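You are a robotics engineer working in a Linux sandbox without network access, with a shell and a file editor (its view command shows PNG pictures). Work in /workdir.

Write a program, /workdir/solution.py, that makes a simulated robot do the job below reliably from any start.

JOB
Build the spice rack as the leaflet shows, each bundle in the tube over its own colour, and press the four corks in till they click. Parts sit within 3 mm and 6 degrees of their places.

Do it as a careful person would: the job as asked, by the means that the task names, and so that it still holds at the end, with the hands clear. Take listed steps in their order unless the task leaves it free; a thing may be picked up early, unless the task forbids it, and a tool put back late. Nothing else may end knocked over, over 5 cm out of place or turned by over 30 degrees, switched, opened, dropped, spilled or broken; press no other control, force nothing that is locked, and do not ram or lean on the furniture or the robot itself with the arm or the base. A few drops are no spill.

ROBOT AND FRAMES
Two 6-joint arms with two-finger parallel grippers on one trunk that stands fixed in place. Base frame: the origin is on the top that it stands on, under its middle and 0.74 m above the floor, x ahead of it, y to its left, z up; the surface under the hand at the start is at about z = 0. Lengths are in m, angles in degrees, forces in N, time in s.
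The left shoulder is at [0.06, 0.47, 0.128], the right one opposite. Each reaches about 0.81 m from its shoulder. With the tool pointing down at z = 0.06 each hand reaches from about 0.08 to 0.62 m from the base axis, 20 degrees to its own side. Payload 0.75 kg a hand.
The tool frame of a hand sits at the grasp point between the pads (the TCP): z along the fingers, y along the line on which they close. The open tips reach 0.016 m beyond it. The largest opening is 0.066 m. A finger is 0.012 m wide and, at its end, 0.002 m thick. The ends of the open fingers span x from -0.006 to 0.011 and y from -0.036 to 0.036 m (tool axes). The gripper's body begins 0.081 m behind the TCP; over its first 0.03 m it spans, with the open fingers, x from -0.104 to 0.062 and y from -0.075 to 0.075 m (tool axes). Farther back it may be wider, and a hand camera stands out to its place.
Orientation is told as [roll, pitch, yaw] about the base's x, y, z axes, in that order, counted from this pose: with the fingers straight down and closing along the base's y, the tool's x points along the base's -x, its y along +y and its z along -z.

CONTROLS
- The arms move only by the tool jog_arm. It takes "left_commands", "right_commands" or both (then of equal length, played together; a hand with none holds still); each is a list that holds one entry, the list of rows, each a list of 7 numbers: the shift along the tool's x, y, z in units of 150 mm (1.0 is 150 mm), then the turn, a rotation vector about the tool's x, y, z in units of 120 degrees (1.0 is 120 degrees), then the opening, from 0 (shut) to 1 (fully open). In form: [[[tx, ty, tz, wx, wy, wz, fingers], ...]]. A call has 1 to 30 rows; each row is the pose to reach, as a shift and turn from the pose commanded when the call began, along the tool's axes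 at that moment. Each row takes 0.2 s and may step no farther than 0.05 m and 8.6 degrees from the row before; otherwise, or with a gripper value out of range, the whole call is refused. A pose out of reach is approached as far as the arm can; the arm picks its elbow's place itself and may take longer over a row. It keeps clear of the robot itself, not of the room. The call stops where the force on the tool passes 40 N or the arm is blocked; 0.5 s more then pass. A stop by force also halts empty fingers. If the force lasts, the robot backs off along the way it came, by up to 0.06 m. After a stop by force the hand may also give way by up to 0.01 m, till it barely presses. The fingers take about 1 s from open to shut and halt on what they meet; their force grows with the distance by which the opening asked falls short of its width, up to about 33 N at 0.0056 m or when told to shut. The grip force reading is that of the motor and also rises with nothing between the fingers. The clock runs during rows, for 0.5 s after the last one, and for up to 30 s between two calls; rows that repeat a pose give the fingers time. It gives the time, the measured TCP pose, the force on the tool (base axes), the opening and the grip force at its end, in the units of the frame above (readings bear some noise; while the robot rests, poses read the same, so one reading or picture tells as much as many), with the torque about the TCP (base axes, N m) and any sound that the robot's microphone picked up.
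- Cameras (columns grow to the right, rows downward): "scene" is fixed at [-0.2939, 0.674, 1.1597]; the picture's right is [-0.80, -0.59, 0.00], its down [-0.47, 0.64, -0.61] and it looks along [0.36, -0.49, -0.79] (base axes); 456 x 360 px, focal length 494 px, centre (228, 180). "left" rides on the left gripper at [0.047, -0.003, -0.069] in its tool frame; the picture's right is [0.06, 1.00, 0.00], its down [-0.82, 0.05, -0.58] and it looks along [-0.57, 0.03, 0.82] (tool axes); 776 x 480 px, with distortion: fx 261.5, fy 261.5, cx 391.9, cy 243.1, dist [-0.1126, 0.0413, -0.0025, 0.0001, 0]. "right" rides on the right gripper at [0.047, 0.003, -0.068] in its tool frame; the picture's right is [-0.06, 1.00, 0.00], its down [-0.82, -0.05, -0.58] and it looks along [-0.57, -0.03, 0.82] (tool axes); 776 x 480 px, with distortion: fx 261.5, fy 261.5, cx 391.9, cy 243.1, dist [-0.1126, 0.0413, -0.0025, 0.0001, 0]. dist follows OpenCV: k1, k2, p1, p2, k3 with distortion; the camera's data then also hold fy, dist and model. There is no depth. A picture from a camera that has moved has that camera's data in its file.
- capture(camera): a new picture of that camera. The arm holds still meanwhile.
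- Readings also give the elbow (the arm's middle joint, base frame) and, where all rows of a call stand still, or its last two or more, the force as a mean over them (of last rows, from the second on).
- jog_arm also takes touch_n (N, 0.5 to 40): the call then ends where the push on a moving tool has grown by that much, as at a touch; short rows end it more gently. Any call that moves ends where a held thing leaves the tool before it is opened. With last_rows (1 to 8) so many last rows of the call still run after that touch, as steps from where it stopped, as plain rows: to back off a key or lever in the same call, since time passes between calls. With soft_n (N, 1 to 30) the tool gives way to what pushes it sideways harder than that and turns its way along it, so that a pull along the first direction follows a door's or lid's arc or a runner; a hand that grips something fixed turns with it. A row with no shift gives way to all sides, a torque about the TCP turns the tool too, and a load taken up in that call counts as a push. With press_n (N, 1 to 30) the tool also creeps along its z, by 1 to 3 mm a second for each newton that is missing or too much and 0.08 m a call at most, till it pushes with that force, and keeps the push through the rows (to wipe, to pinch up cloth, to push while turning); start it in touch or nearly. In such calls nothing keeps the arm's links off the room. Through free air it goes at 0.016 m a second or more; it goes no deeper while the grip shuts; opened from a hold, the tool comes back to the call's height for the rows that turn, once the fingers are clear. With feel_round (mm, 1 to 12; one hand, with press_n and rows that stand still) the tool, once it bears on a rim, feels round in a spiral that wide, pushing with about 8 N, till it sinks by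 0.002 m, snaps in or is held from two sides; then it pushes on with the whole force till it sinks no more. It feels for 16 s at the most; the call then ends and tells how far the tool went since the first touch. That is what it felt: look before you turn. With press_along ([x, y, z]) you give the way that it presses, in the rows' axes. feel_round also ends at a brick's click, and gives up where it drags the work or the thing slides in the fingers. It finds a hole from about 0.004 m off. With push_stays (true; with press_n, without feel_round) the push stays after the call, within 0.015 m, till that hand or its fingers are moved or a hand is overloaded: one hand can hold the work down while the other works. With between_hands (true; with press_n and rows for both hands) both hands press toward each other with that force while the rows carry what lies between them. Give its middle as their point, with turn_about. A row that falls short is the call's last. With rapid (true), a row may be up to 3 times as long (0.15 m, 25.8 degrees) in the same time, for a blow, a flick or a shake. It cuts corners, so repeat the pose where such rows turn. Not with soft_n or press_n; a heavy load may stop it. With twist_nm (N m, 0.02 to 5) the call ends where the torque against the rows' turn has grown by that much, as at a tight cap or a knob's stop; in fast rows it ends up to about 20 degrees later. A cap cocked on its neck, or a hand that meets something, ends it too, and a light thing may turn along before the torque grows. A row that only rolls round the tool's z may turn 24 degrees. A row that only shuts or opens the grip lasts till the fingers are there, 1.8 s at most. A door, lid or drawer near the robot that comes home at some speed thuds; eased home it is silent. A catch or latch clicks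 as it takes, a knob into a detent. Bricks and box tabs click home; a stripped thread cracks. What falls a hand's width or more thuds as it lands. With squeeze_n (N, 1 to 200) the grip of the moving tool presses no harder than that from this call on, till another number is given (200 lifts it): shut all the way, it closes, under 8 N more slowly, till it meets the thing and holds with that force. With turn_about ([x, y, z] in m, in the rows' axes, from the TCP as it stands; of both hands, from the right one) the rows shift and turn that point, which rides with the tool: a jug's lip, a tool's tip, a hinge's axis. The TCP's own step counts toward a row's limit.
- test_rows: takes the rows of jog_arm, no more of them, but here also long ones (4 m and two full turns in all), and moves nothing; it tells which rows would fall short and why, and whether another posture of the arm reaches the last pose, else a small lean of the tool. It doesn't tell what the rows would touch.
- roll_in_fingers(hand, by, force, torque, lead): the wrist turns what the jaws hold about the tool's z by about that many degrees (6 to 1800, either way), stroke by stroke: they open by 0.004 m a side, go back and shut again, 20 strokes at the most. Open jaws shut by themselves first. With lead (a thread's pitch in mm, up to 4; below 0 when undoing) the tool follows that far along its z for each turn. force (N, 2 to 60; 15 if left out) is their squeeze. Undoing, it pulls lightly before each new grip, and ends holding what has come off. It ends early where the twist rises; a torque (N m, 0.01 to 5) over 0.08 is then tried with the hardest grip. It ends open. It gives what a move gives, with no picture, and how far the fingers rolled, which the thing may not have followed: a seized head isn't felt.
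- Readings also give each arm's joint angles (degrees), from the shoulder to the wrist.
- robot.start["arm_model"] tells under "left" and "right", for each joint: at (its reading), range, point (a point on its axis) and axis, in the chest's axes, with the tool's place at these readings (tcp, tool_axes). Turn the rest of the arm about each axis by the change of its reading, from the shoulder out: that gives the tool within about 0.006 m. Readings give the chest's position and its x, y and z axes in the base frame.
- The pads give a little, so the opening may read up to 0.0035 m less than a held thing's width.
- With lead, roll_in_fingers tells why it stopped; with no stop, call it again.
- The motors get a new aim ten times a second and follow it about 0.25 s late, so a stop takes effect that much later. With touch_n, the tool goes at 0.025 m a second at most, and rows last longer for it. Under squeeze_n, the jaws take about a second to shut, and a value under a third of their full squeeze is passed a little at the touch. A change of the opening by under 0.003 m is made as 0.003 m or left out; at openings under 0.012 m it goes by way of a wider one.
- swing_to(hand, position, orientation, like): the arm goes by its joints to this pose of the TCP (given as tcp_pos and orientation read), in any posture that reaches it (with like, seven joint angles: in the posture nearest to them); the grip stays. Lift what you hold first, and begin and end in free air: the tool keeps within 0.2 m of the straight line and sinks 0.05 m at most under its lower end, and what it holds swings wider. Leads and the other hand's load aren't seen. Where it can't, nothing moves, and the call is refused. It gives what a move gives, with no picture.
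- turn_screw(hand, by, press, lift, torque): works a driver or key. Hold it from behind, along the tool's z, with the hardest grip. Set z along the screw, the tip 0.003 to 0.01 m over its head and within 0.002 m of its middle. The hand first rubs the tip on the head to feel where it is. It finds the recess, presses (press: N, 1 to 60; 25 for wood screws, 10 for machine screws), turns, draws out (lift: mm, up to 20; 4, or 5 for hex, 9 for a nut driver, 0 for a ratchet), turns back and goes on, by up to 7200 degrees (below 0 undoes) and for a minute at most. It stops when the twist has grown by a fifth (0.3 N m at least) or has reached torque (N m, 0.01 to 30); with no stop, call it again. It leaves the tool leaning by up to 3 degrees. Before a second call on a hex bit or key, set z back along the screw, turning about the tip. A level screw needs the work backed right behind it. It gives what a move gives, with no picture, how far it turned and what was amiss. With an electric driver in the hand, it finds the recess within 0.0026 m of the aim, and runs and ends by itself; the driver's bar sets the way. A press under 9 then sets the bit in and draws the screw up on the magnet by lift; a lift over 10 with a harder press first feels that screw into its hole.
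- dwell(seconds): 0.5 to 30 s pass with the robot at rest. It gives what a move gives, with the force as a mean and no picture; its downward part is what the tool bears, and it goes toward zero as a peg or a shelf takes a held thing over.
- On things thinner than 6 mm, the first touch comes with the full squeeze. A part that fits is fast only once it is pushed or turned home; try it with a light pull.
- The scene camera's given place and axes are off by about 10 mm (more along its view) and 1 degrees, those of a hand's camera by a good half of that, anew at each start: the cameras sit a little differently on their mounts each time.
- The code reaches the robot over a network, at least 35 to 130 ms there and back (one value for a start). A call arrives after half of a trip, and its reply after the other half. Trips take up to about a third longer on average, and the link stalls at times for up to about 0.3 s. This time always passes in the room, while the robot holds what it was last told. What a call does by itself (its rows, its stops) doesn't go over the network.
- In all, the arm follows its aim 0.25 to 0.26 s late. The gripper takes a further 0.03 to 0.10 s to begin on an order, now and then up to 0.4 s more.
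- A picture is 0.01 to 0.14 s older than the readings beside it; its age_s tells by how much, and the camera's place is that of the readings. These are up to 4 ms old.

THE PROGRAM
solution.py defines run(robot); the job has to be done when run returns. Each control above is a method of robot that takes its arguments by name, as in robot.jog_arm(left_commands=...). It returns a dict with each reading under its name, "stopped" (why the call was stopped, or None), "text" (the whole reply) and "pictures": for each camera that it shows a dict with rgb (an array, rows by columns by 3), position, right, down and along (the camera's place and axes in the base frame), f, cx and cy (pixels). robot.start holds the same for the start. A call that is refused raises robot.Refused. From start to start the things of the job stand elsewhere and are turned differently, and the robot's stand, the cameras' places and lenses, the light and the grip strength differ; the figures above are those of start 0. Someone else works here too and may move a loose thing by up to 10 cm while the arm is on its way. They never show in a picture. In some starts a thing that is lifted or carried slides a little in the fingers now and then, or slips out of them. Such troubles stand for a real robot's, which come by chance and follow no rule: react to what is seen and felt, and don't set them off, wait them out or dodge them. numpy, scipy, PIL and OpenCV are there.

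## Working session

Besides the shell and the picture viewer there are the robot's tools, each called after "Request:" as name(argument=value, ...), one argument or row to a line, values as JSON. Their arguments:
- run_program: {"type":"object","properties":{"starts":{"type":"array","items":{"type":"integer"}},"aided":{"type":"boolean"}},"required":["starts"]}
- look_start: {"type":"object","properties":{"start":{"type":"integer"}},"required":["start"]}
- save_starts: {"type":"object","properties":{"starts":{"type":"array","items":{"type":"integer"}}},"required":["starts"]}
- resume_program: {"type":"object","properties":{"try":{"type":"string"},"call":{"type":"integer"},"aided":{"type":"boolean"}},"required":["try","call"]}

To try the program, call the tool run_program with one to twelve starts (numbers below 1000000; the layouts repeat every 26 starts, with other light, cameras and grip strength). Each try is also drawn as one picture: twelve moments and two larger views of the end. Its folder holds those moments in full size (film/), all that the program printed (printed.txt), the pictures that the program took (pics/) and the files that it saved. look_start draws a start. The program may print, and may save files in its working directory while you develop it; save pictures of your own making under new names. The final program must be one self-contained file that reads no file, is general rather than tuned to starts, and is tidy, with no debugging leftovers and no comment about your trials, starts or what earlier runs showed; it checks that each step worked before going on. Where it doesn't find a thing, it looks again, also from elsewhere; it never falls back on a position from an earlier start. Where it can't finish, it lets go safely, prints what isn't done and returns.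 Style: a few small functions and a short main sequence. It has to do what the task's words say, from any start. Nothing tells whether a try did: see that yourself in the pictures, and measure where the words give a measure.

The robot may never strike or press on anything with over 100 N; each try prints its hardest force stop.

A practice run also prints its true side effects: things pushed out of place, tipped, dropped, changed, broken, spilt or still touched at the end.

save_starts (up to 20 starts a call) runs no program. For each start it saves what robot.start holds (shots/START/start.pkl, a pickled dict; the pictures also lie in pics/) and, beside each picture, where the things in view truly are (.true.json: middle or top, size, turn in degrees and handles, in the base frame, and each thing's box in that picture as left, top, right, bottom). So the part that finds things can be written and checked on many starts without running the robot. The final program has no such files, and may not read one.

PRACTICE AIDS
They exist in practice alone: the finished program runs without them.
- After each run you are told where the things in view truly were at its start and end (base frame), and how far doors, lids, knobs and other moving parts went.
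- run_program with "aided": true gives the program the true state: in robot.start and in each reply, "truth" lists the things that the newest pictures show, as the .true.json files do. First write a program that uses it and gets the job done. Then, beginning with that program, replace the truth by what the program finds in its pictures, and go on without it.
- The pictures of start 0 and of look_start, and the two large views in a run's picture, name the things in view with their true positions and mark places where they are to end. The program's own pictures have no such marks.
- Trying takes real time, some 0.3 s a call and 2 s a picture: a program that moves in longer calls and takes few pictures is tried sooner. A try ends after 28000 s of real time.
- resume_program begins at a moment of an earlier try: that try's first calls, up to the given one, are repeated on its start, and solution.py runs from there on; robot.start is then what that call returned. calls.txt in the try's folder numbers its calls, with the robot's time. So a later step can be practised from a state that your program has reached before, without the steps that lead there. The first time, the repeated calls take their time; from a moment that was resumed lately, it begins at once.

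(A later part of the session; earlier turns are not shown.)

View /workdir/tmp/m.png

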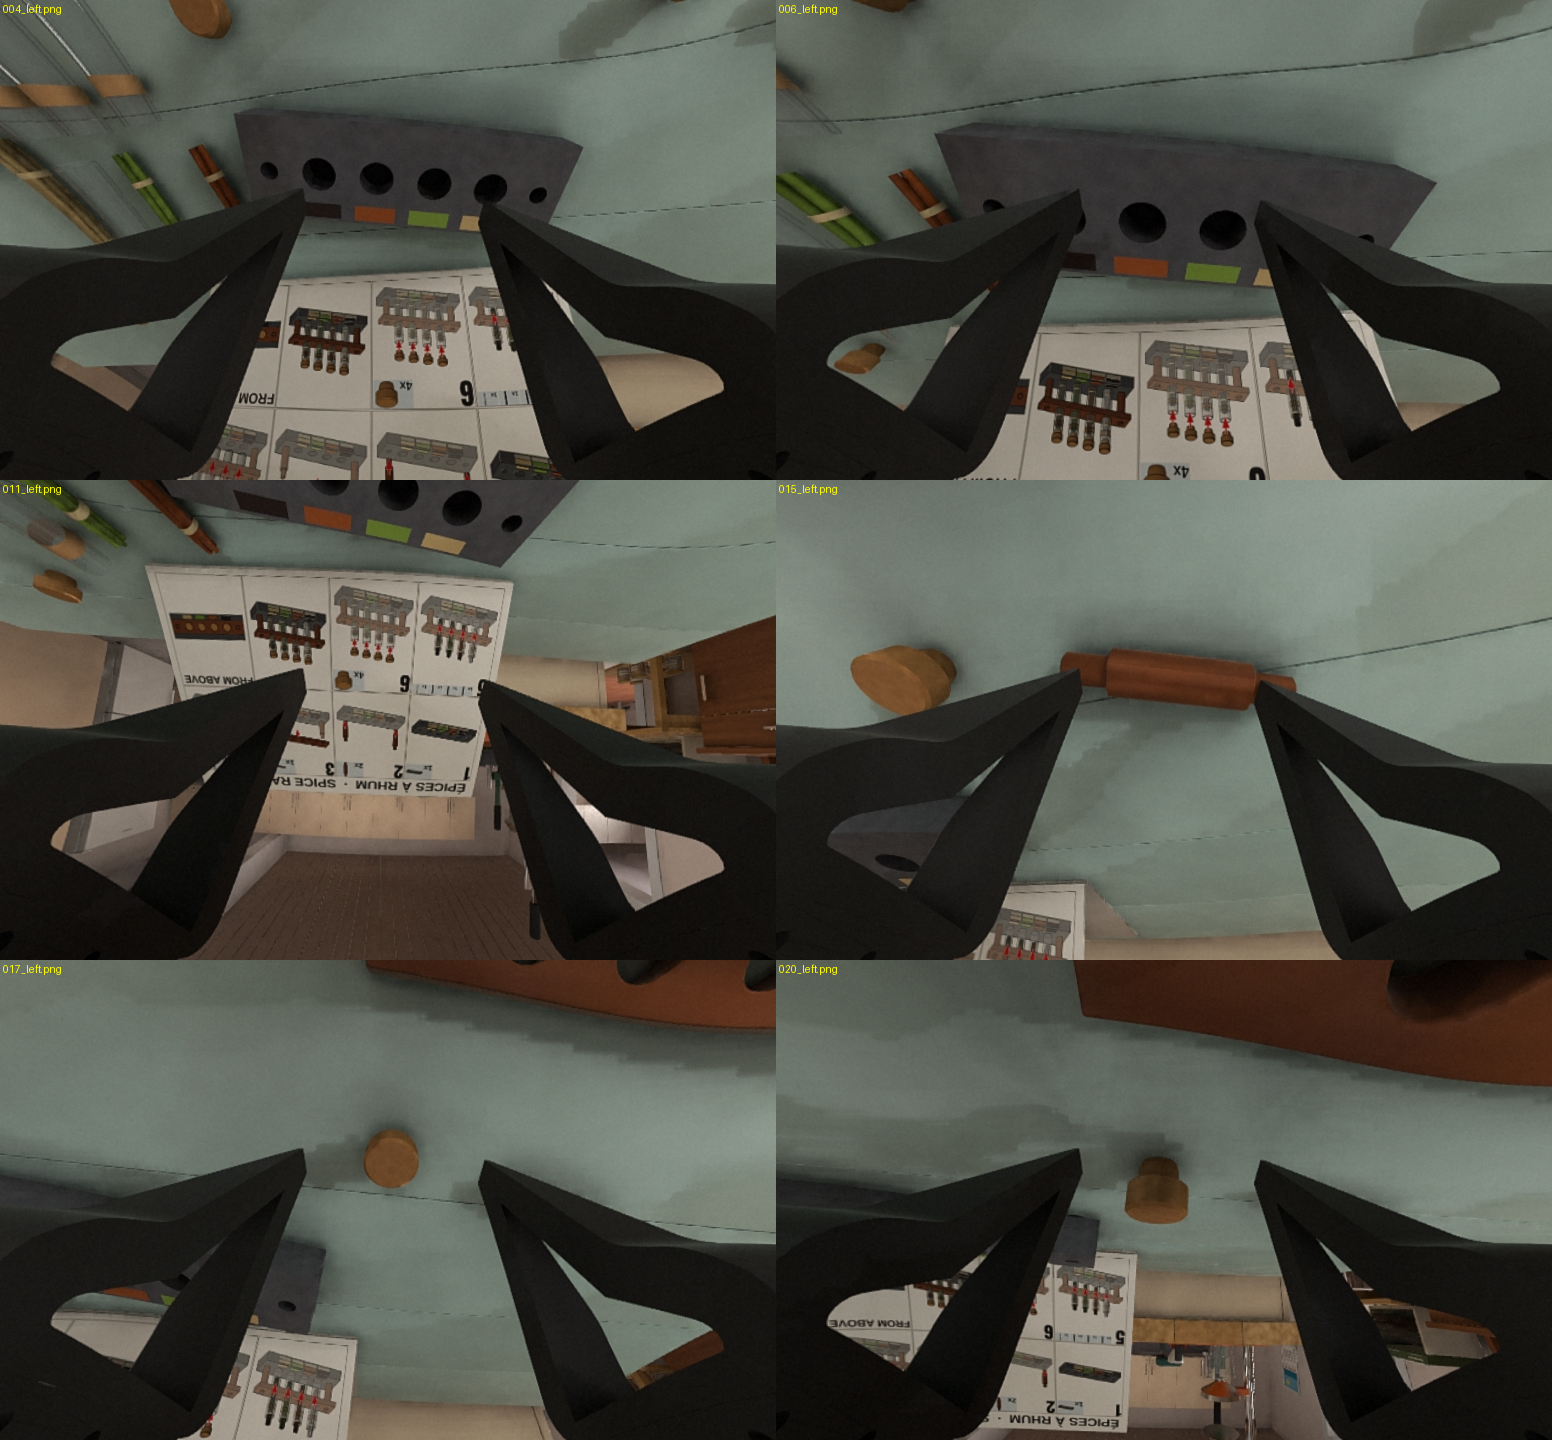

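View /workdir/tmp/m2.png

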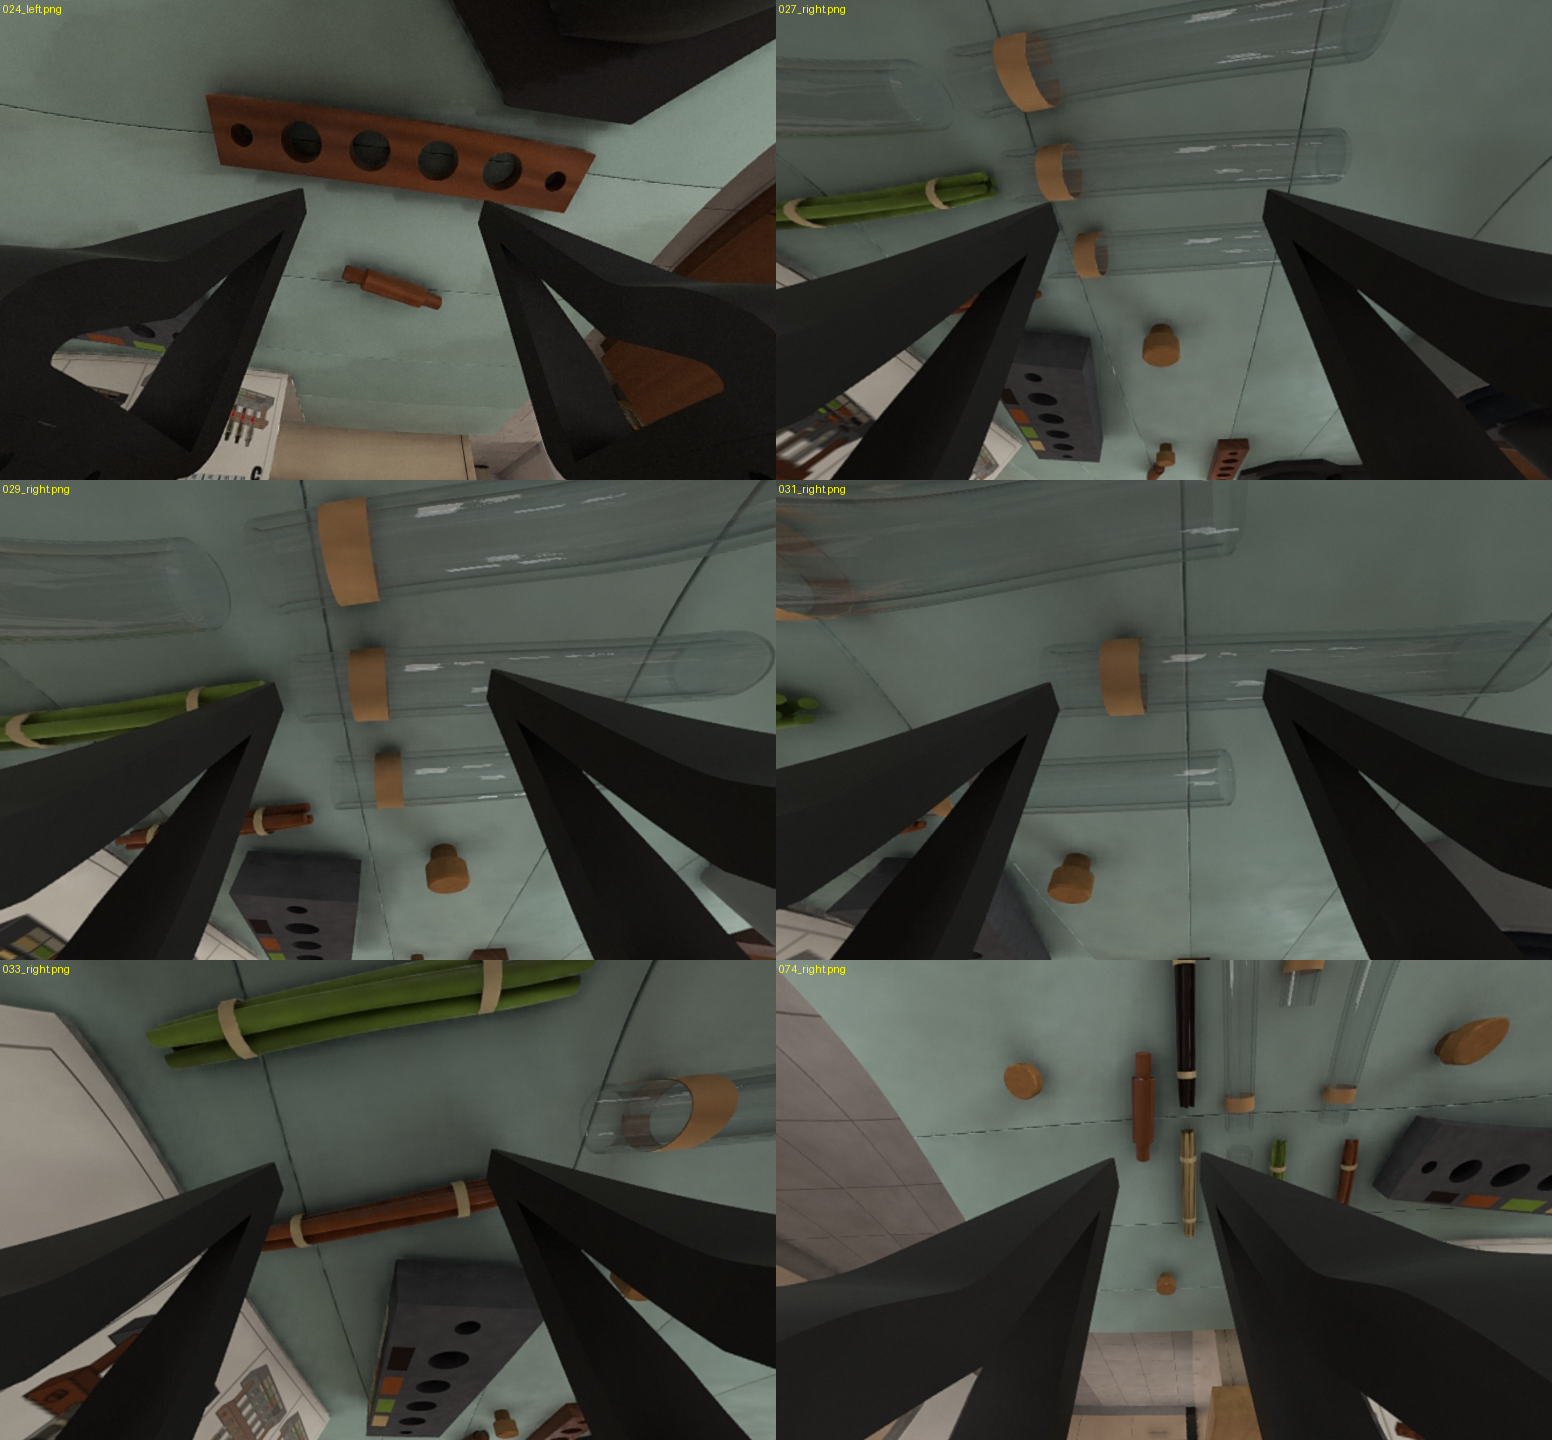

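```bash
cd /workdir; cat > tmp/u.py <<'E'
import numpy as np, cv2, json, pickle
from scipy.spatial.transform import Rotation as Rot
from scipy.optimize import least_squares
from PIL import Image
np.set_printoptions(precision=4,suppress=True,linewidth=170)
R0=np.diag([-1.,1,-1])
def Rof(o): return Rot.from_euler('xyz',o,degrees=True).as_matrix()@R0
def T(R,p):
    M=np.eye(4); M[:3,:3]=R; M[:3,3]=p; return M
def camT(p):
    R=np.c_[p['right'],p['down'],p['along']]; u,s,v=np.linalg.svd(R); return T(u@v,p['position'])
def toolT(r,h): return T(Rof(r[h+'_orientation']),r[h+'_tcp_pos'])
def K(p): return np.array([[p['f'],0,p['cx']],[0,p.get('fy',p['f']),p['cy']],[0,0,1.]])
def load(f):
    p=json.load(open(f+'.json')); p['rgb']=np.array(Image.open(f+'.png').convert('RGB')); return p
def proj(p,C,X):
    X=(np.asarray(X,float).reshape(-1,3)-C[:3,3])@C[:3,:3]
    return cv2.projectPoints(X,np.zeros(3),np.zeros(3),K(p),np.array(p.get('dist',np.zeros(5)),float))[0][:,0]
def zoom(rgb,box,s,out,gain=1.0,step=10):
    x0,y0,x1,y1=box
    im=cv2.resize(np.clip(rgb[y0:y1,x0:x1]*gain,0,255).astype(np.uint8),None,fx=s,fy=s,interpolation=cv2.INTER_CUBIC)
    for x in range((x0//step+1)*step,x1,step):
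        cv2.line(im,(int((x-x0+.5)*s),0),(int((x-x0+.5)*s),8),(255,255,0),1)
        if x%(step*2)==0: cv2.putText(im,str(x),(int((x-x0+.5)*s)-10,20),0,.35,(255,255,0))
    for y in range((y0//step+1)*step,y1,step):
        cv2.line(im,(0,int((y-y0+.5)*s)),(8,int((y-y0+.5)*s)),(255,255,0),1)
        if y%(step*2)==0: cv2.putText(im,str(y),(10,int((y-y0+.5)*s)+4),0,.35,(255,255,0))
    if out: Image.fromarray(im).save(out)
    return im
E
python3 - <<'E'
import sys; sys.path.insert(0,'tmp')
from u import *
for s in range(26):
    st=pickle.load(open(f'shots/{s}/start.pkl','rb'))
    o=''
    for h in ['left','right']:
        p=st['pictures'][h]; H=np.linalg.inv(toolT(st,h))@camT(p)
        o+=f" {p['rgb'].shape[:2]} f{p['f']} {p['cx']},{p['cy']} k{p['dist'][0]:.3f} {np.round(H[:3,3]*1000)} {np.round(H[:3,2],2)}|"
    if s<12: print(s,o)
p=load('runs/004_start0/pics/004_left')
a=zoom(p['rgb'],(220,95,600,245),4,None,1.8)
p=load('runs/004_start0/pics/024_left')
b=zoom(p['rgb'],(200,80,610,225),4,None,1.8)
p=load('runs/004_start0/pics/015_left')
c=zoom(p['rgb'],(270,150,530,250),4,None,1.8)
p=load('runs/004_start0/pics/020_left')
d=zoom(p['rgb'],(320,180,440,280),4,None,1.8)
Image.fromarray(np.vstack([a,b[:,:1520],np.hstack([c,d])])).save('tmp/m.png')
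E
```

```text
0  (480, 776) f261.5 391.9,243.1 k-0.113 [ 47.  -3. -67.] [-0.57  0.03  0.82]| (480, 776) f261.5 391.9,243.1 k-0.113 [ 47.   2. -68.] [-0.57 -0.04  0.82]|
1  (480, 776) f261.5 391.9,243.1 k-0.113 [ 47.  -2. -67.] [-0.57  0.03  0.82]| (480, 776) f261.5 391.9,243.1 k-0.113 [ 47.   2. -68.] [-0.57 -0.03  0.82]|
2  (480, 776) f261.5 391.9,243.1 k-0.113 [ 47.  -3. -67.] [-0.58  0.04  0.82]| (480, 776) f261.5 391.9,243.1 k-0.113 [ 47.   2. -68.] [-0.57 -0.03  0.82]|
3  (480, 776) f261.5 391.9,243.1 k-0.113 [ 47.  -2. -67.] [-0.57  0.03  0.82]| (480, 776) f261.5 391.9,243.1 k-0.113 [ 47.   2. -68.] [-0.57 -0.04  0.82]|
4  (480, 776) f261.5 391.9,243.1 k-0.113 [ 48.  -3. -67.] [-0.57  0.03  0.82]| (480, 776) f261.5 391.9,243.1 k-0.113 [ 46.   3. -68.] [-0.57 -0.04  0.82]|
5  (480, 776) f261.5 391.9,243.1 k-0.113 [ 47.  -3. -67.] [-0.58  0.03  0.82]| (480, 776) f261.5 391.9,243.1 k-0.113 [ 46.   3. -68.] [-0.57 -0.03  0.82]|
6  (480, 776) f261.5 391.9,243.1 k-0.113 [ 47.  -2. -67.] [-0.57  0.03  0.82]| (480, 776) f261.5 391.9,243.1 k-0.113 [ 47.   2. -68.] [-0.57 -0.03  0.82]|
7  (480, 776) f261.5 391.9,243.1 k-0.113 [ 47.  -3. -67.] [-0.57  0.03  0.82]| (480, 776) f261.5 391.9,243.1 k-0.113 [ 47.   2. -69.] [-0.57 -0.04  0.82]|
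8  (480, 776) f261.5 391.9,243.1 k-0.113 [ 47.  -3. -67.] [-0.57  0.03  0.82]| (480, 776) f261.5 391.9,243.1 k-0.113 [ 47.   3. -68.] [-0.57 -0.04  0.82]|
9  (480, 776) f261.5 391.9,243.1 k-0.113 [ 47.  -2. -67.] [-0.57  0.04  0.82]| (480, 776) f261.5 391.9,243.1 k-0.113 [ 47.   2. -68.] [-0.57 -0.03  0.82]|
10  (480, 776) f261.5 391.9,243.1 k-0.113 [ 48.  -3. -67.] [-0.57  0.03  0.82]| (480, 776) f261.5 391.9,243.1 k-0.113 [ 47.   3. -68.] [-0.57 -0.04  0.82]|
11  (480, 776) f261.5 391.9,243.1 k-0.113 [ 48.  -2. -67.] [-0.57  0.03  0.82]| (480, 776) f261.5 391.9,243.1 k-0.113 [ 47.   2. -68.] [-0.57 -0.04  0.82]|
```

View /workdir/tmp/m.png

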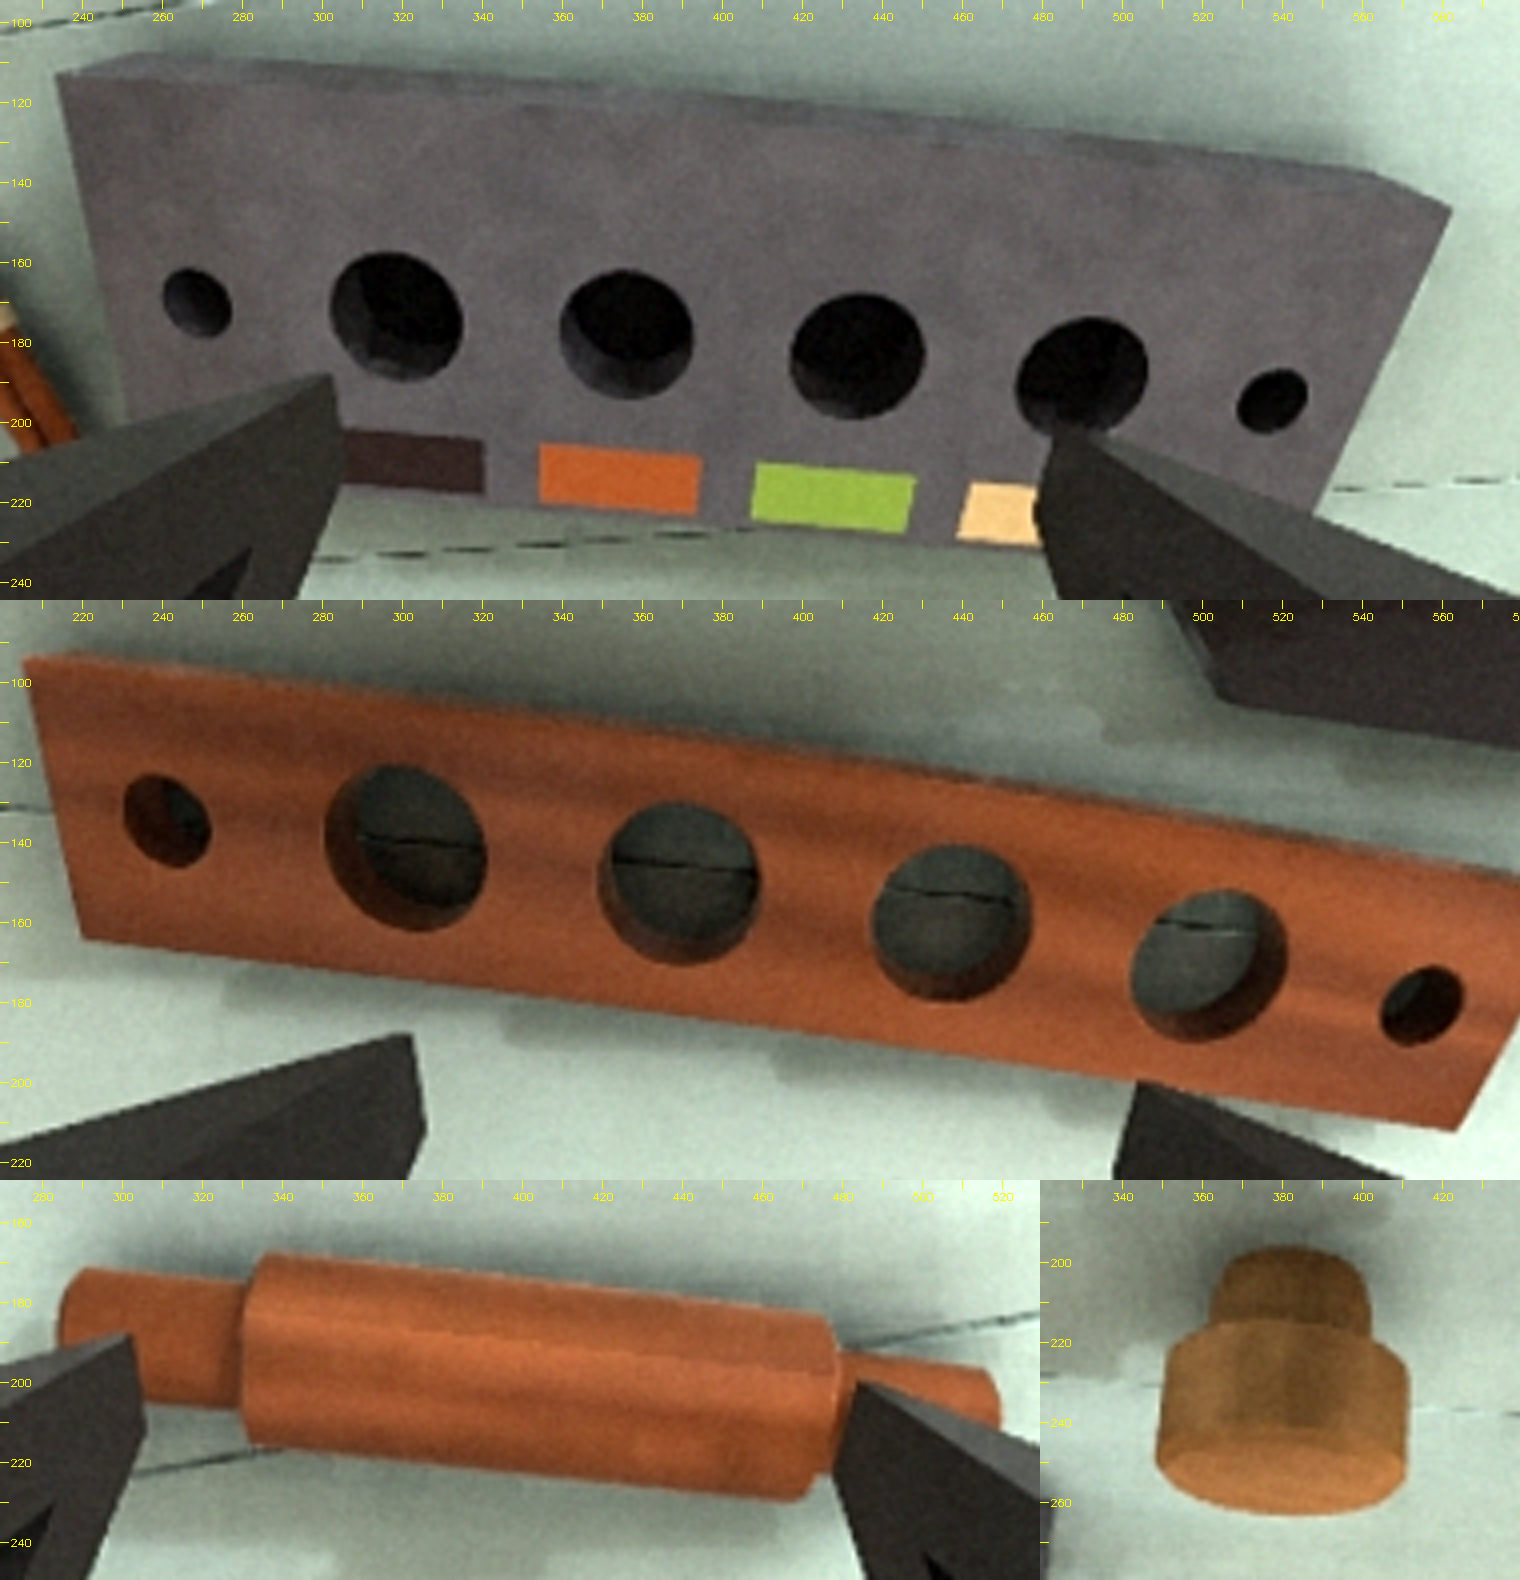

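```bash
cd /workdir; cat >> tmp/u.py <<'E'
from scipy.ndimage import map_coordinates
def circle(c,r,n=40,ax=2):
    a=np.arange(n)*2*np.pi/n; P=np.zeros((n,3)); i,j=[k for k in range(3) if k!=ax]
    P[:,i]=r*np.cos(a); P[:,j]=r*np.sin(a); Tn=np.zeros((n,3)); Tn[:,i]=-np.sin(a); Tn[:,j]=np.cos(a)
    return P+c,Tn
def seg(a,b,n=20,t0=.05,t1=.95):
    a,b=np.array(a,float),np.array(b,float); t=np.linspace(t0,t1,n)[:,None]
    return a+t*(b-a),np.tile((b-a)/np.linalg.norm(b-a),(n,1))
def pose6(x): return T(Rot.from_rotvec(x[:3]).as_matrix(),x[3:6])
def find_edges(img,uv,nn,rng):
    s=np.arange(-rng,rng+.01,.25)
    Q=uv[:,None]+s[None,:,None]*nn[:,None]
    V=np.stack([map_coordinates(img[...,c],[Q[...,1],Q[...,0]],order=3,mode='nearest') for c in range(3)],-1)
    g=np.linalg.norm(V[:,4:]-V[:,:-4],axis=2); ss=s[2:-2]
    k=np.clip(g.argmax(1),1,len(ss)-2); i=np.arange(len(k))
    a,b,c=g[i,k-1],g[i,k],g[i,k+1]
    return ss[k]+.25*np.clip((a-c)/(2*(a-2*b+c)-1e-9),-1,1), b
def gfit(pics,model,x0,rngs=(6,4,3,2,2),prior=None,thr=5):
    """model(x,k)->(C,P,Tn)"""
    x=np.array(x0,float)
    ims=[cv2.GaussianBlur(p['rgb'].astype(np.float32),(0,0),.6) for p in pics]
    for rng in rngs:
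        obs=[]
        for k,p in enumerate(pics):
            C,P,Tn=model(x,k); uv=proj(p,C,P); t=proj(p,C,P+1e-4*Tn)-uv; t/=np.linalg.norm(t,axis=1)[:,None]
            nn=np.c_[t[:,1],-t[:,0]]; d,g=find_edges(ims[k],uv,nn,rng)
            ok=(g>thr)&(uv[:,0]>3)&(uv[:,0]<772)&(uv[:,1]>3)&(uv[:,1]<476)
            if 'mask' in p: ok&=~p['mask'][np.clip(uv[:,1].astype(int),0,479),np.clip(uv[:,0].astype(int),0,775)]
            obs.append((uv+d[:,None]*nn,nn,ok))
        def res(x):
            r=[]
            for k,p in enumerate(pics):
                C,P,Tn=model(x,k); q,nn,ok=obs[k]; r.append((((proj(p,C,P)-q)*nn).sum(1))[ok])
            if prior: r.append(prior(x))
            return np.concatenate(r)
        s=least_squares(res,x,loss='cauchy',f_scale=max(.3,rng/8),x_scale=1e-3); x=s.x
    print('med res',np.median(abs(s.fun)),len(s.fun))
    return x
def draw(p,C,P,box,s=4,gain=1.8):
    im=zoom(p['rgb'],box,s,None,gain)
    for u,v in proj(p,C,P): cv2.circle(im,(int((u-box[0]+.5)*s),int((v-box[1]+.5)*s)),1,(0,255,255),-1)
    return im
def pnp(p,X,uv):
    ok,r,t=cv2.solvePnP(np.array(X,float),np.array(uv,float),K(p),np.array(p['dist'],float),flags=cv2.SOLVEPNP_SQPNP)
    C=np.linalg.inv(T(cv2.Rodrigues(r)[0],t[:,0])); return np.r_[Rot.from_matrix(C[:3,:3]).as_rotvec(),C[:3,3]]
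E
cat > tmp/meas1.py <<'E'
from u import *
D='../runs/004_start0/pics/'
def fmask(p):
    m=np.zeros((480,776),np.uint8)
    cv2.fillPoly(m,[np.array([[305,184],[311,215],[205,479],[0,479],[0,240],[60,243]]),np.array([[482,196],[700,275],[775,278],[775,479],[562,479],[474,224]])],1); p['mask']=m>0; return p
# rail
p=fmask(load(D+'024_left'))
x0=pnp(p,[[.13,.023,.015],[.13,-.023,.015],[-.13,.023,.015],[-.13,-.023,.015]],[[205,95],[220,164],[597,155],[564,212]])
def rail(x,k):
    a,b,c,r1,r2,w=x[6:12]; L=[circle([s*d,0,.015],r) for d,r in [(a,r1),(b,r1),(c,r2)] for s in (1,-1)]
    L+=[seg([.13,-w,.015],[-.13,-w,.015],60),seg([.13,w,.015],[-.13,w,.015],60),seg([.13,w,.015],[.13,-w,.015]),seg([-.13,w,.015],[-.13,-w,.015])]
    return pose6(x[:6]),np.vstack([l[0] for l in L]),np.vstack([l[1] for l in L])
x=gfit([p],rail,np.r_[x0,.023,.069,.11,.0135,.0075,.023]); print('rail',x[6:]*1000,x[:6])
im1=draw(p,*rail(x,0)[:2],(200,80,610,225))
C=pose6(x[:6]); 
for yaw in (-92,88):
    W=T(Rot.from_euler('z',yaw,degrees=True).as_matrix(),[.2,.365,0])@C; E=np.linalg.inv(camT(p))@W; print(W[:3,3],p['position'],np.degrees(Rot.from_matrix(W[:3,:3]@camT(p)[:3,:3].T).as_rotvec()))
ps=[fmask(load(D+n)) for n in ['004_left','006_left']]
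z=.033
x0=pnp(ps[0],[[-.13,.042,z],[.13,.042,z],[-.11,0,z],[.11,0,z],[.023,-.04,z]],[[233,113],[583,147],[269,170],[538,195],[427,226]])
C=pose6(x0); C1=C@np.linalg.inv(camT(ps[0]))@camT(ps[1]); x1=np.r_[Rot.from_matrix(C1[:3,:3]).as_rotvec(),C1[:3,3]]
def foot(x,k):
    a,b,c,r1,r2,w,y0,lw,l0,l1=x[12:]; L=[circle([s*d,y0,z],r) for d,r in [(a,r1),(b,r1),(c,r2)] for s in (1,-1)]
    L+=[seg([.13,w,0],[-.13,w,0],60),seg([.13,w,z],[.13,-w,z]),seg([-.13,w,z],[-.13,-w,z]),seg([.13,-w,z],[-.13,-w,z],60)]
    for cx in (-b,-a,a,b):
        q=[[cx-lw,l0,z],[cx+lw,l0,z],[cx+lw,l1,z],[cx-lw,l1,z]]
        L+=[seg(q[i],q[(i+1)%4],8,.15,.85) for i in range(4)]
    return pose6(x[6*k:6*k+6]),np.vstack([l[0] for l in L]),np.vstack([l[1] for l in L])
x=gfit(ps,foot,np.r_[x0,x1,.023,.069,.11,.013,.007,.042,0,.017,-.025,-.04],(8,6,4,3,2,2)); print('foot',x[12:]*1000)
for k in range(2):
    W=T(Rot.from_euler('z',79,degrees=True).as_matrix(),[.407,.076,0])@pose6(x[6*k:6*k+6]); p=ps[k]; print(W[:3,3],p['position'],np.degrees(Rot.from_matrix(W[:3,:3]@camT(p)[:3,:3].T).as_rotvec()))
im2=draw(ps[0],*foot(x,0)[:2],(200,95,610,245))
Image.fromarray(np.vstack([im1,im2])).save('m.png')
E
cd tmp; python3 meas1.py
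```

```text
med res 0.1306206843140716 396
rail [ 23.1518  69.314  110.4013  13.7866   7.5256  22.9492] [-0.0247 -0.9045  2.8632  0.0104  0.0507 -0.1608]
[ 0.2503  0.3528 -0.1608] [0.1531, 0.361, 0.1862] [  9.9505 179.0161   3.4145]
[ 0.1497  0.3772 -0.1608] [0.1531, 0.361, 0.1862] [177.5408  -9.8685  -1.0477]
med res 0.10116739006540719 743
foot [ 23.0347  69.0716 110.0084  13.4053   7.2326  40.3157  -1.1207  17.0763 -26.2249 -40.3149]
[0.3292 0.0811 0.2297] [0.3317, 0.0812, 0.2257] [-2.4397 -0.1465  1.0938]
[0.3309 0.08   0.1602] [0.3318, 0.0809, 0.1556] [-2.2877  0.2638  1.4772]
```

View /workdir/tmp/m.png

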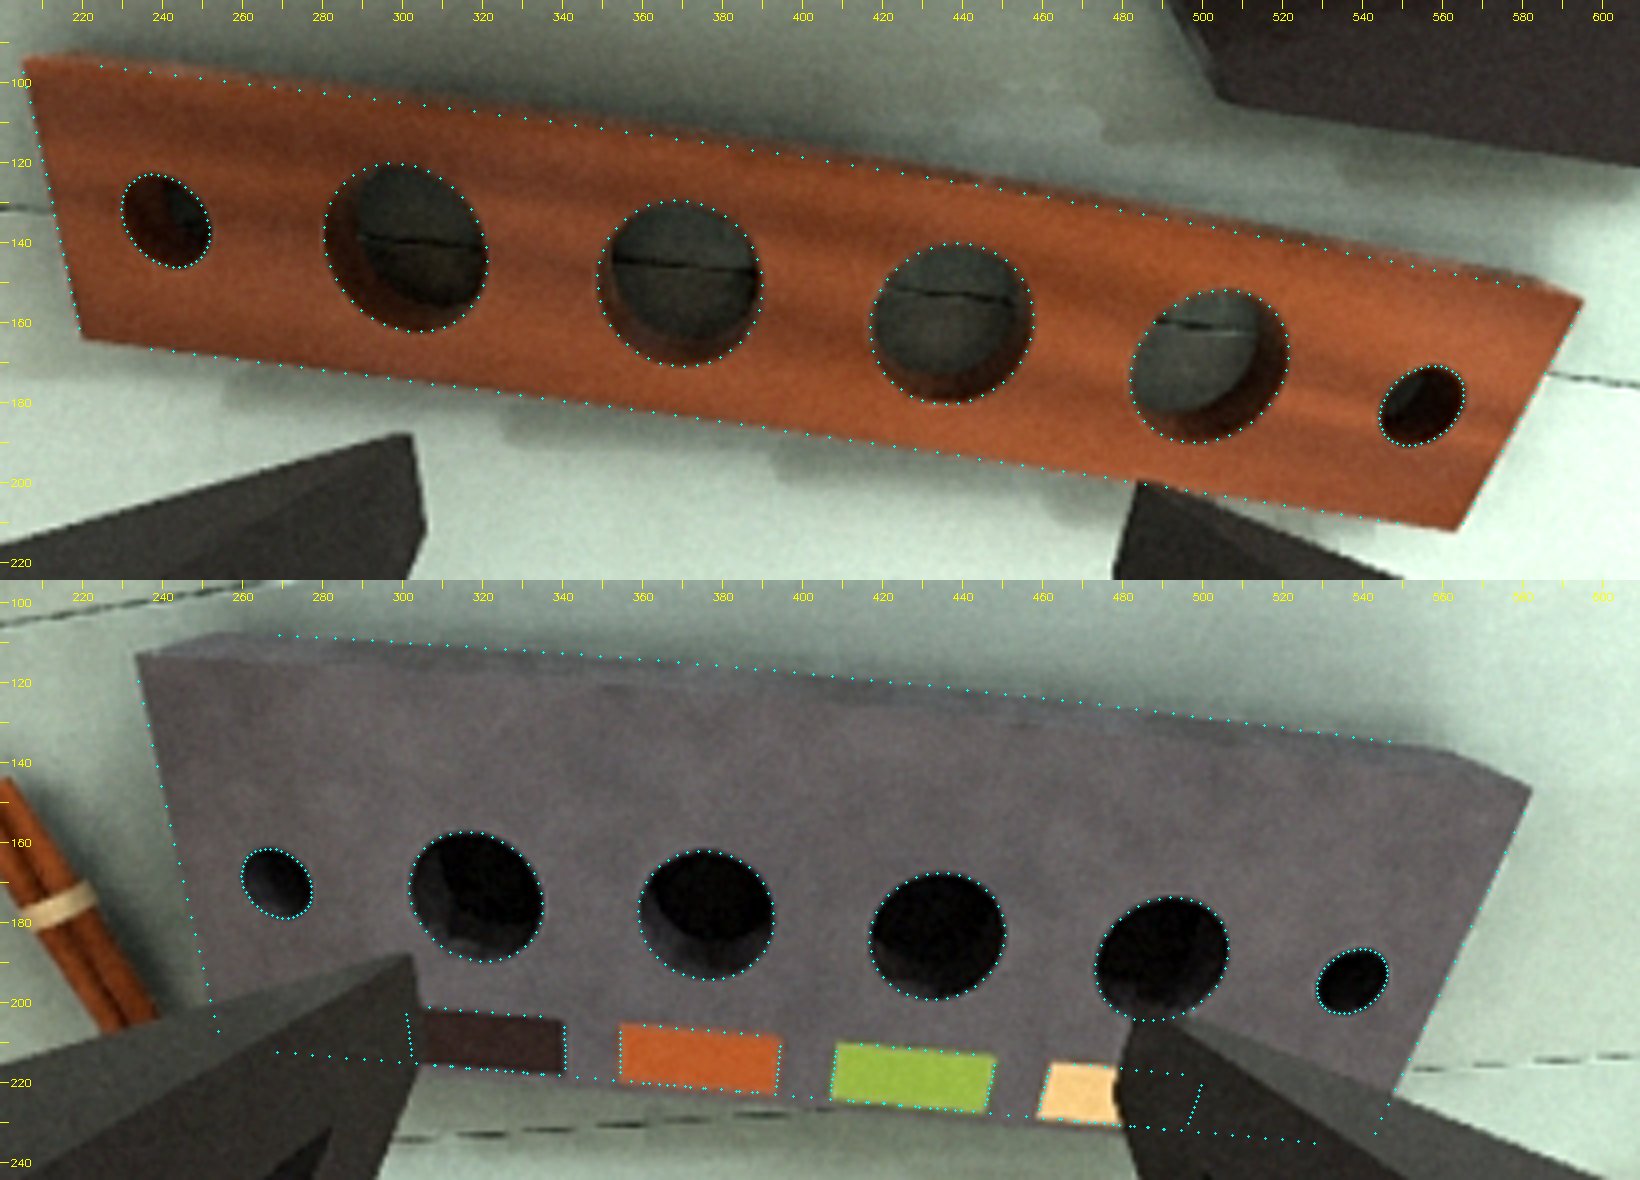

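```bash
cd /workdir/tmp; python3 - <<'E'
from u import *
p=load('../runs/004_start0/pics/029_right')
def st(rgb,lo=40,hi=150): return np.clip((rgb.astype(float)-lo)*255/(hi-lo),0,255)
a=zoom(st(p['rgb']),(270,135,776,335),3,None,1)
ims=[]
for s,box in [(7,(240,0,460,150)),(21,(220,0,440,150))]:
    p=load(f'../shots/{s}/pics/000_right'); ims.append(zoom(st(p['rgb']),box,3.45,None,1))
b=np.hstack(ims)
w=min(a.shape[1],b.shape[1]); Image.fromarray(np.vstack([a[:,:w],b[:,:w]])).save('m.png')
E
```

```text
(no output)
```

View /workdir/tmp/m.png

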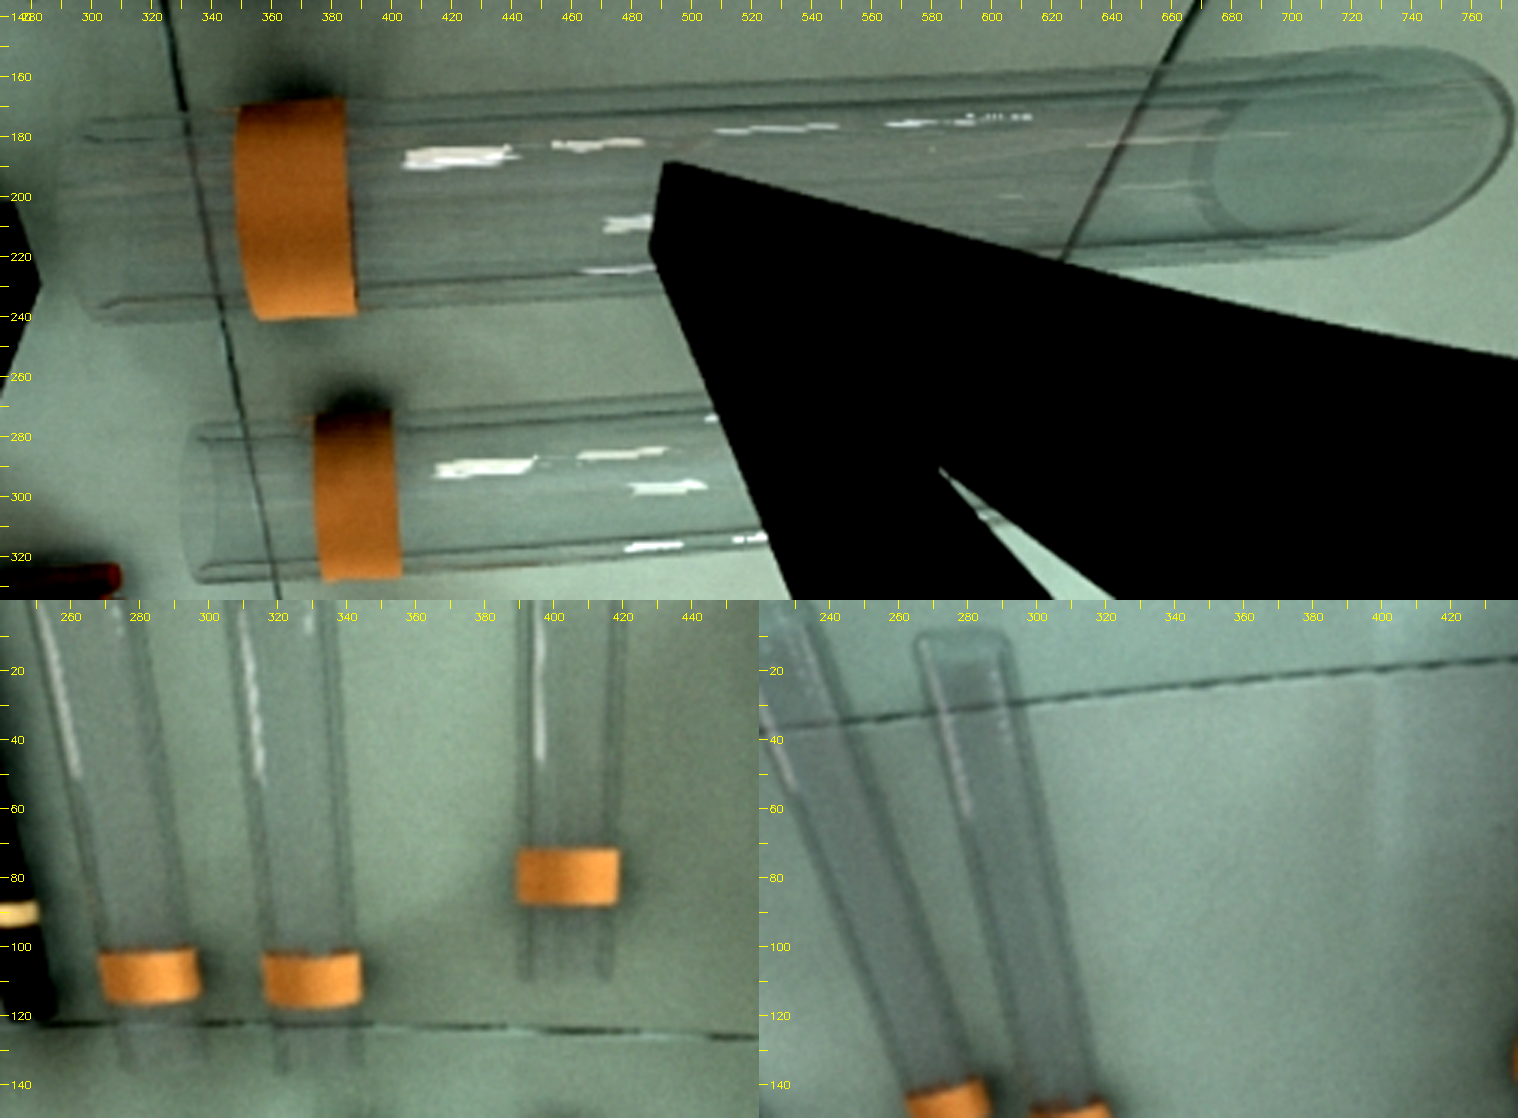

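```bash
mkdir -p /workdir/dev; cd /workdir/dev; cat > kin.py <<'E'
import numpy as np, cv2
from scipy.spatial.transform import Rotation as Rot
X,Y,Z=np.eye(3); DEG=np.pi/180
R0=np.diag([-1.,1,-1])
def rot(v): return cv2.Rodrigues(np.array(v,float))[0]
def rotvec(R): return Rot.from_matrix(R[:3,:3]).as_rotvec()
def pose(R=np.eye(3),p=(0,0,0)):
    M=np.eye(4); M[:3,:3]=R; M[:3,3]=p; return M
inv=np.linalg.inv
def unit(v): return np.asarray(v,float)/np.linalg.norm(v)
LIM=np.array([[-175,175],[-104,70],[2,178],[-175,175],[-105,126],[-175,175]])*DEG
class Arm:
    def __init__(s,robot,side,start=None):
        s.robot,s.side=robot,side; st=start or robot.start
        m=st['arm_model'][side]; P=np.array(m['point'])
        s.sign=np.array([1,1,1,1,1,1.]) if side=='right' else np.array([-1,1,1,-1,1,-1.])
        s.sh=P[1]+st['chest position']
        s.l1,s.l2,s.l3=[np.linalg.norm(v) for v in (P[3]-P[1],P[5]-P[3],m['tcp']-P[5])]
        s.bend=np.arccos((P[3]-P[1])[2]/s.l1)*np.sign((P[3]-P[1])@(P[5]-P[1])*1)-m['at'][1]*DEG
        s.bend=np.arctan2(.06,.3)
        s.note(st); s.cmd=s.tcp.copy(); s.open=1
    def note(s,r):
        s.r=r; s.tcp=pose(Rot.from_euler('xyz',r[s.side+'_orientation'],degrees=True).as_matrix()@R0,r[s.side+'_tcp_pos'])
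        s.q=np.delete(r[s.side+'_joint angles'],2)*s.sign*DEG; return r
    def fk(s,q):
        A=rot(Z*q[0]); F=A@rot(Y*(q[1]+q[2])); R=F@rot(Z*q[3])@rot(Y*q[4])@rot(Z*q[5])
        return pose(R,s.sh+A@rot(Y*(q[1]+s.bend))@Z*s.l1+F@Z*s.l2+R@Z*s.l3)
    def ik(s,M,near=None,margin=0):
        w=M[:3,3]-M[:3,2]*s.l3-s.sh; d=np.linalg.norm(w); c=(d*d-s.l1**2-s.l2**2)/(2*s.l1*s.l2)
        if abs(c)>1: return None
        k=np.arccos(c); a=np.arctan2(w[1],w[0]); u=np.arccos(w[2]/d)-np.arctan2(s.l2*np.sin(k),s.l1+s.l2*c)
        W=(rot(Z*a)@rot(Y*(u+k))).T@M[:3,:3]; out=[]
        for g in (1,-1):
            q=np.array([a,u-s.bend,k+s.bend,np.arctan2(g*W[1,2],g*W[0,2]),g*np.arccos(np.clip(W[2,2],-1,1)),np.arctan2(g*W[2,1],-g*W[2,0])])
            if (q>LIM[:,0]+margin).all() and (q<LIM[:,1]-margin).all(): out.append(q)
        near=s.q if near is None else near
        return min(out,key=lambda q:abs(q-near).sum(),default=None)
    def swing(s,M,q=None):
        q=s.ik(M) if q is None else q
        o=Rot.from_matrix(M[:3,:3]@R0).as_euler('xyz',degrees=True).tolist()
        s.note(s.robot.swing_to(hand=s.side,position=M[:3,3].tolist(),orientation=o,like=np.insert(q*s.sign/DEG,2,0).tolist())); s.cmd=M.copy()
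    def rows(s,Ms,**kw):
        rows=[]
        for M in Ms:
            D=inv(s.cmd)@M; rows.append([*(D[:3,3]/.15),*(rotvec(D)/(120*DEG)),s.open])
        r=s.note(s.robot.jog_arm(**{s.side+'_commands':[np.array(rows).tolist()]},**kw)); s.cmd=Ms[-1].copy(); return r
    def snap(s): return s.note(s.robot.capture(camera=s.side))
def tool(p,az,tilt,flip=False):
    """fingers lean out along az; flip: camera on the outer side"""
    return pose(rot(Z*az)@rot(-Y*tilt)@R0@rot(Z*np.pi*flip),p)
E
cat > ../solution.py <<'E'
import sys,pickle; sys.path.insert(0,'/workdir/dev')
from kin import *
np.set_printoptions(precision=2,suppress=True,linewidth=170)
def run(robot):
    LOG=[]
    A={h:Arm(robot,h) for h in ('left','right')}
    for h,a in A.items():
        print(h,a.l1,a.l2,a.l3,(a.fk(a.q)-a.tcp)[:3,3]*1000,(a.ik(a.tcp)-a.q)/DEG)
    f=[t for t in robot.start['truth'] if 'foot' in t['name']][0]; c=np.array(f['centre'])
    def park(a): a.swing(tool([.25,a.sh[1]*.8,.25],0,0))
    def log(a,tag,pic):
        r=a.snap() if pic else a.r
        LOG.append(dict(tag=tag,side=a.side,cmd=a.cmd.copy(),r={k:v for k,v in r.items() if k not in('text','truth')}))
    for a in A.values(): park(a)
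    rng=np.random.default_rng(1)
    for h,a in A.items():
        az0=np.arctan2(*(c-a.sh)[1::-1]); n=0
        for flip in (0,1):
            a.swing(tool([.3,a.sh[1]*.4,.25],az0+flip*2.6*np.sign(az0),0))
            k=0
            while k<7:
                az=az0+(rng.uniform(-.6,.6) if not flip else -np.sign(az0)*rng.uniform(.2,.8)); tilt=rng.uniform(0,30)*DEG if not flip else rng.uniform(10,55)*DEG
                M=tool([0,0,0],az,tilt,flip); d=M[:3,:3]@rot(-Y*rng.uniform(8,20)*DEG)@Z
                M[:3,3]=c+[0,0,.016]-d*rng.uniform(.17,.26)-M[:3,:3]@[.047,0,-.069]
                q=a.ik(M,np.zeros(6),.1)
                if q is None or M[2,3]<.1 or abs(q[3])>1.5: continue
                try: a.swing(M,q)
                except robot.Refused as e: print(e); k+=.3; continue
                k+=1; log(a,'cal',1); good=q
            if h=='right' and not flip or h=='left' and flip:
                for j in range(6):
                    q=good.copy()
                    for i,d in enumerate([3,.3,.3]+[-.3]*8+[-3,-.3]+[.3]*8):
                        q[j]+=d*DEG; a.rows([a.fk(q)]); log(a,f'j{j}',i in(2,12))
                    a.rows([a.fk(good)])
        a.swing(tool([.3,a.sh[1]*.4,.25],az0+2.6*np.sign(az0),0)); park(a)
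    pickle.dump((robot.start,LOG),open('log.pkl','wb'))
E
```

```text
(no output)
```

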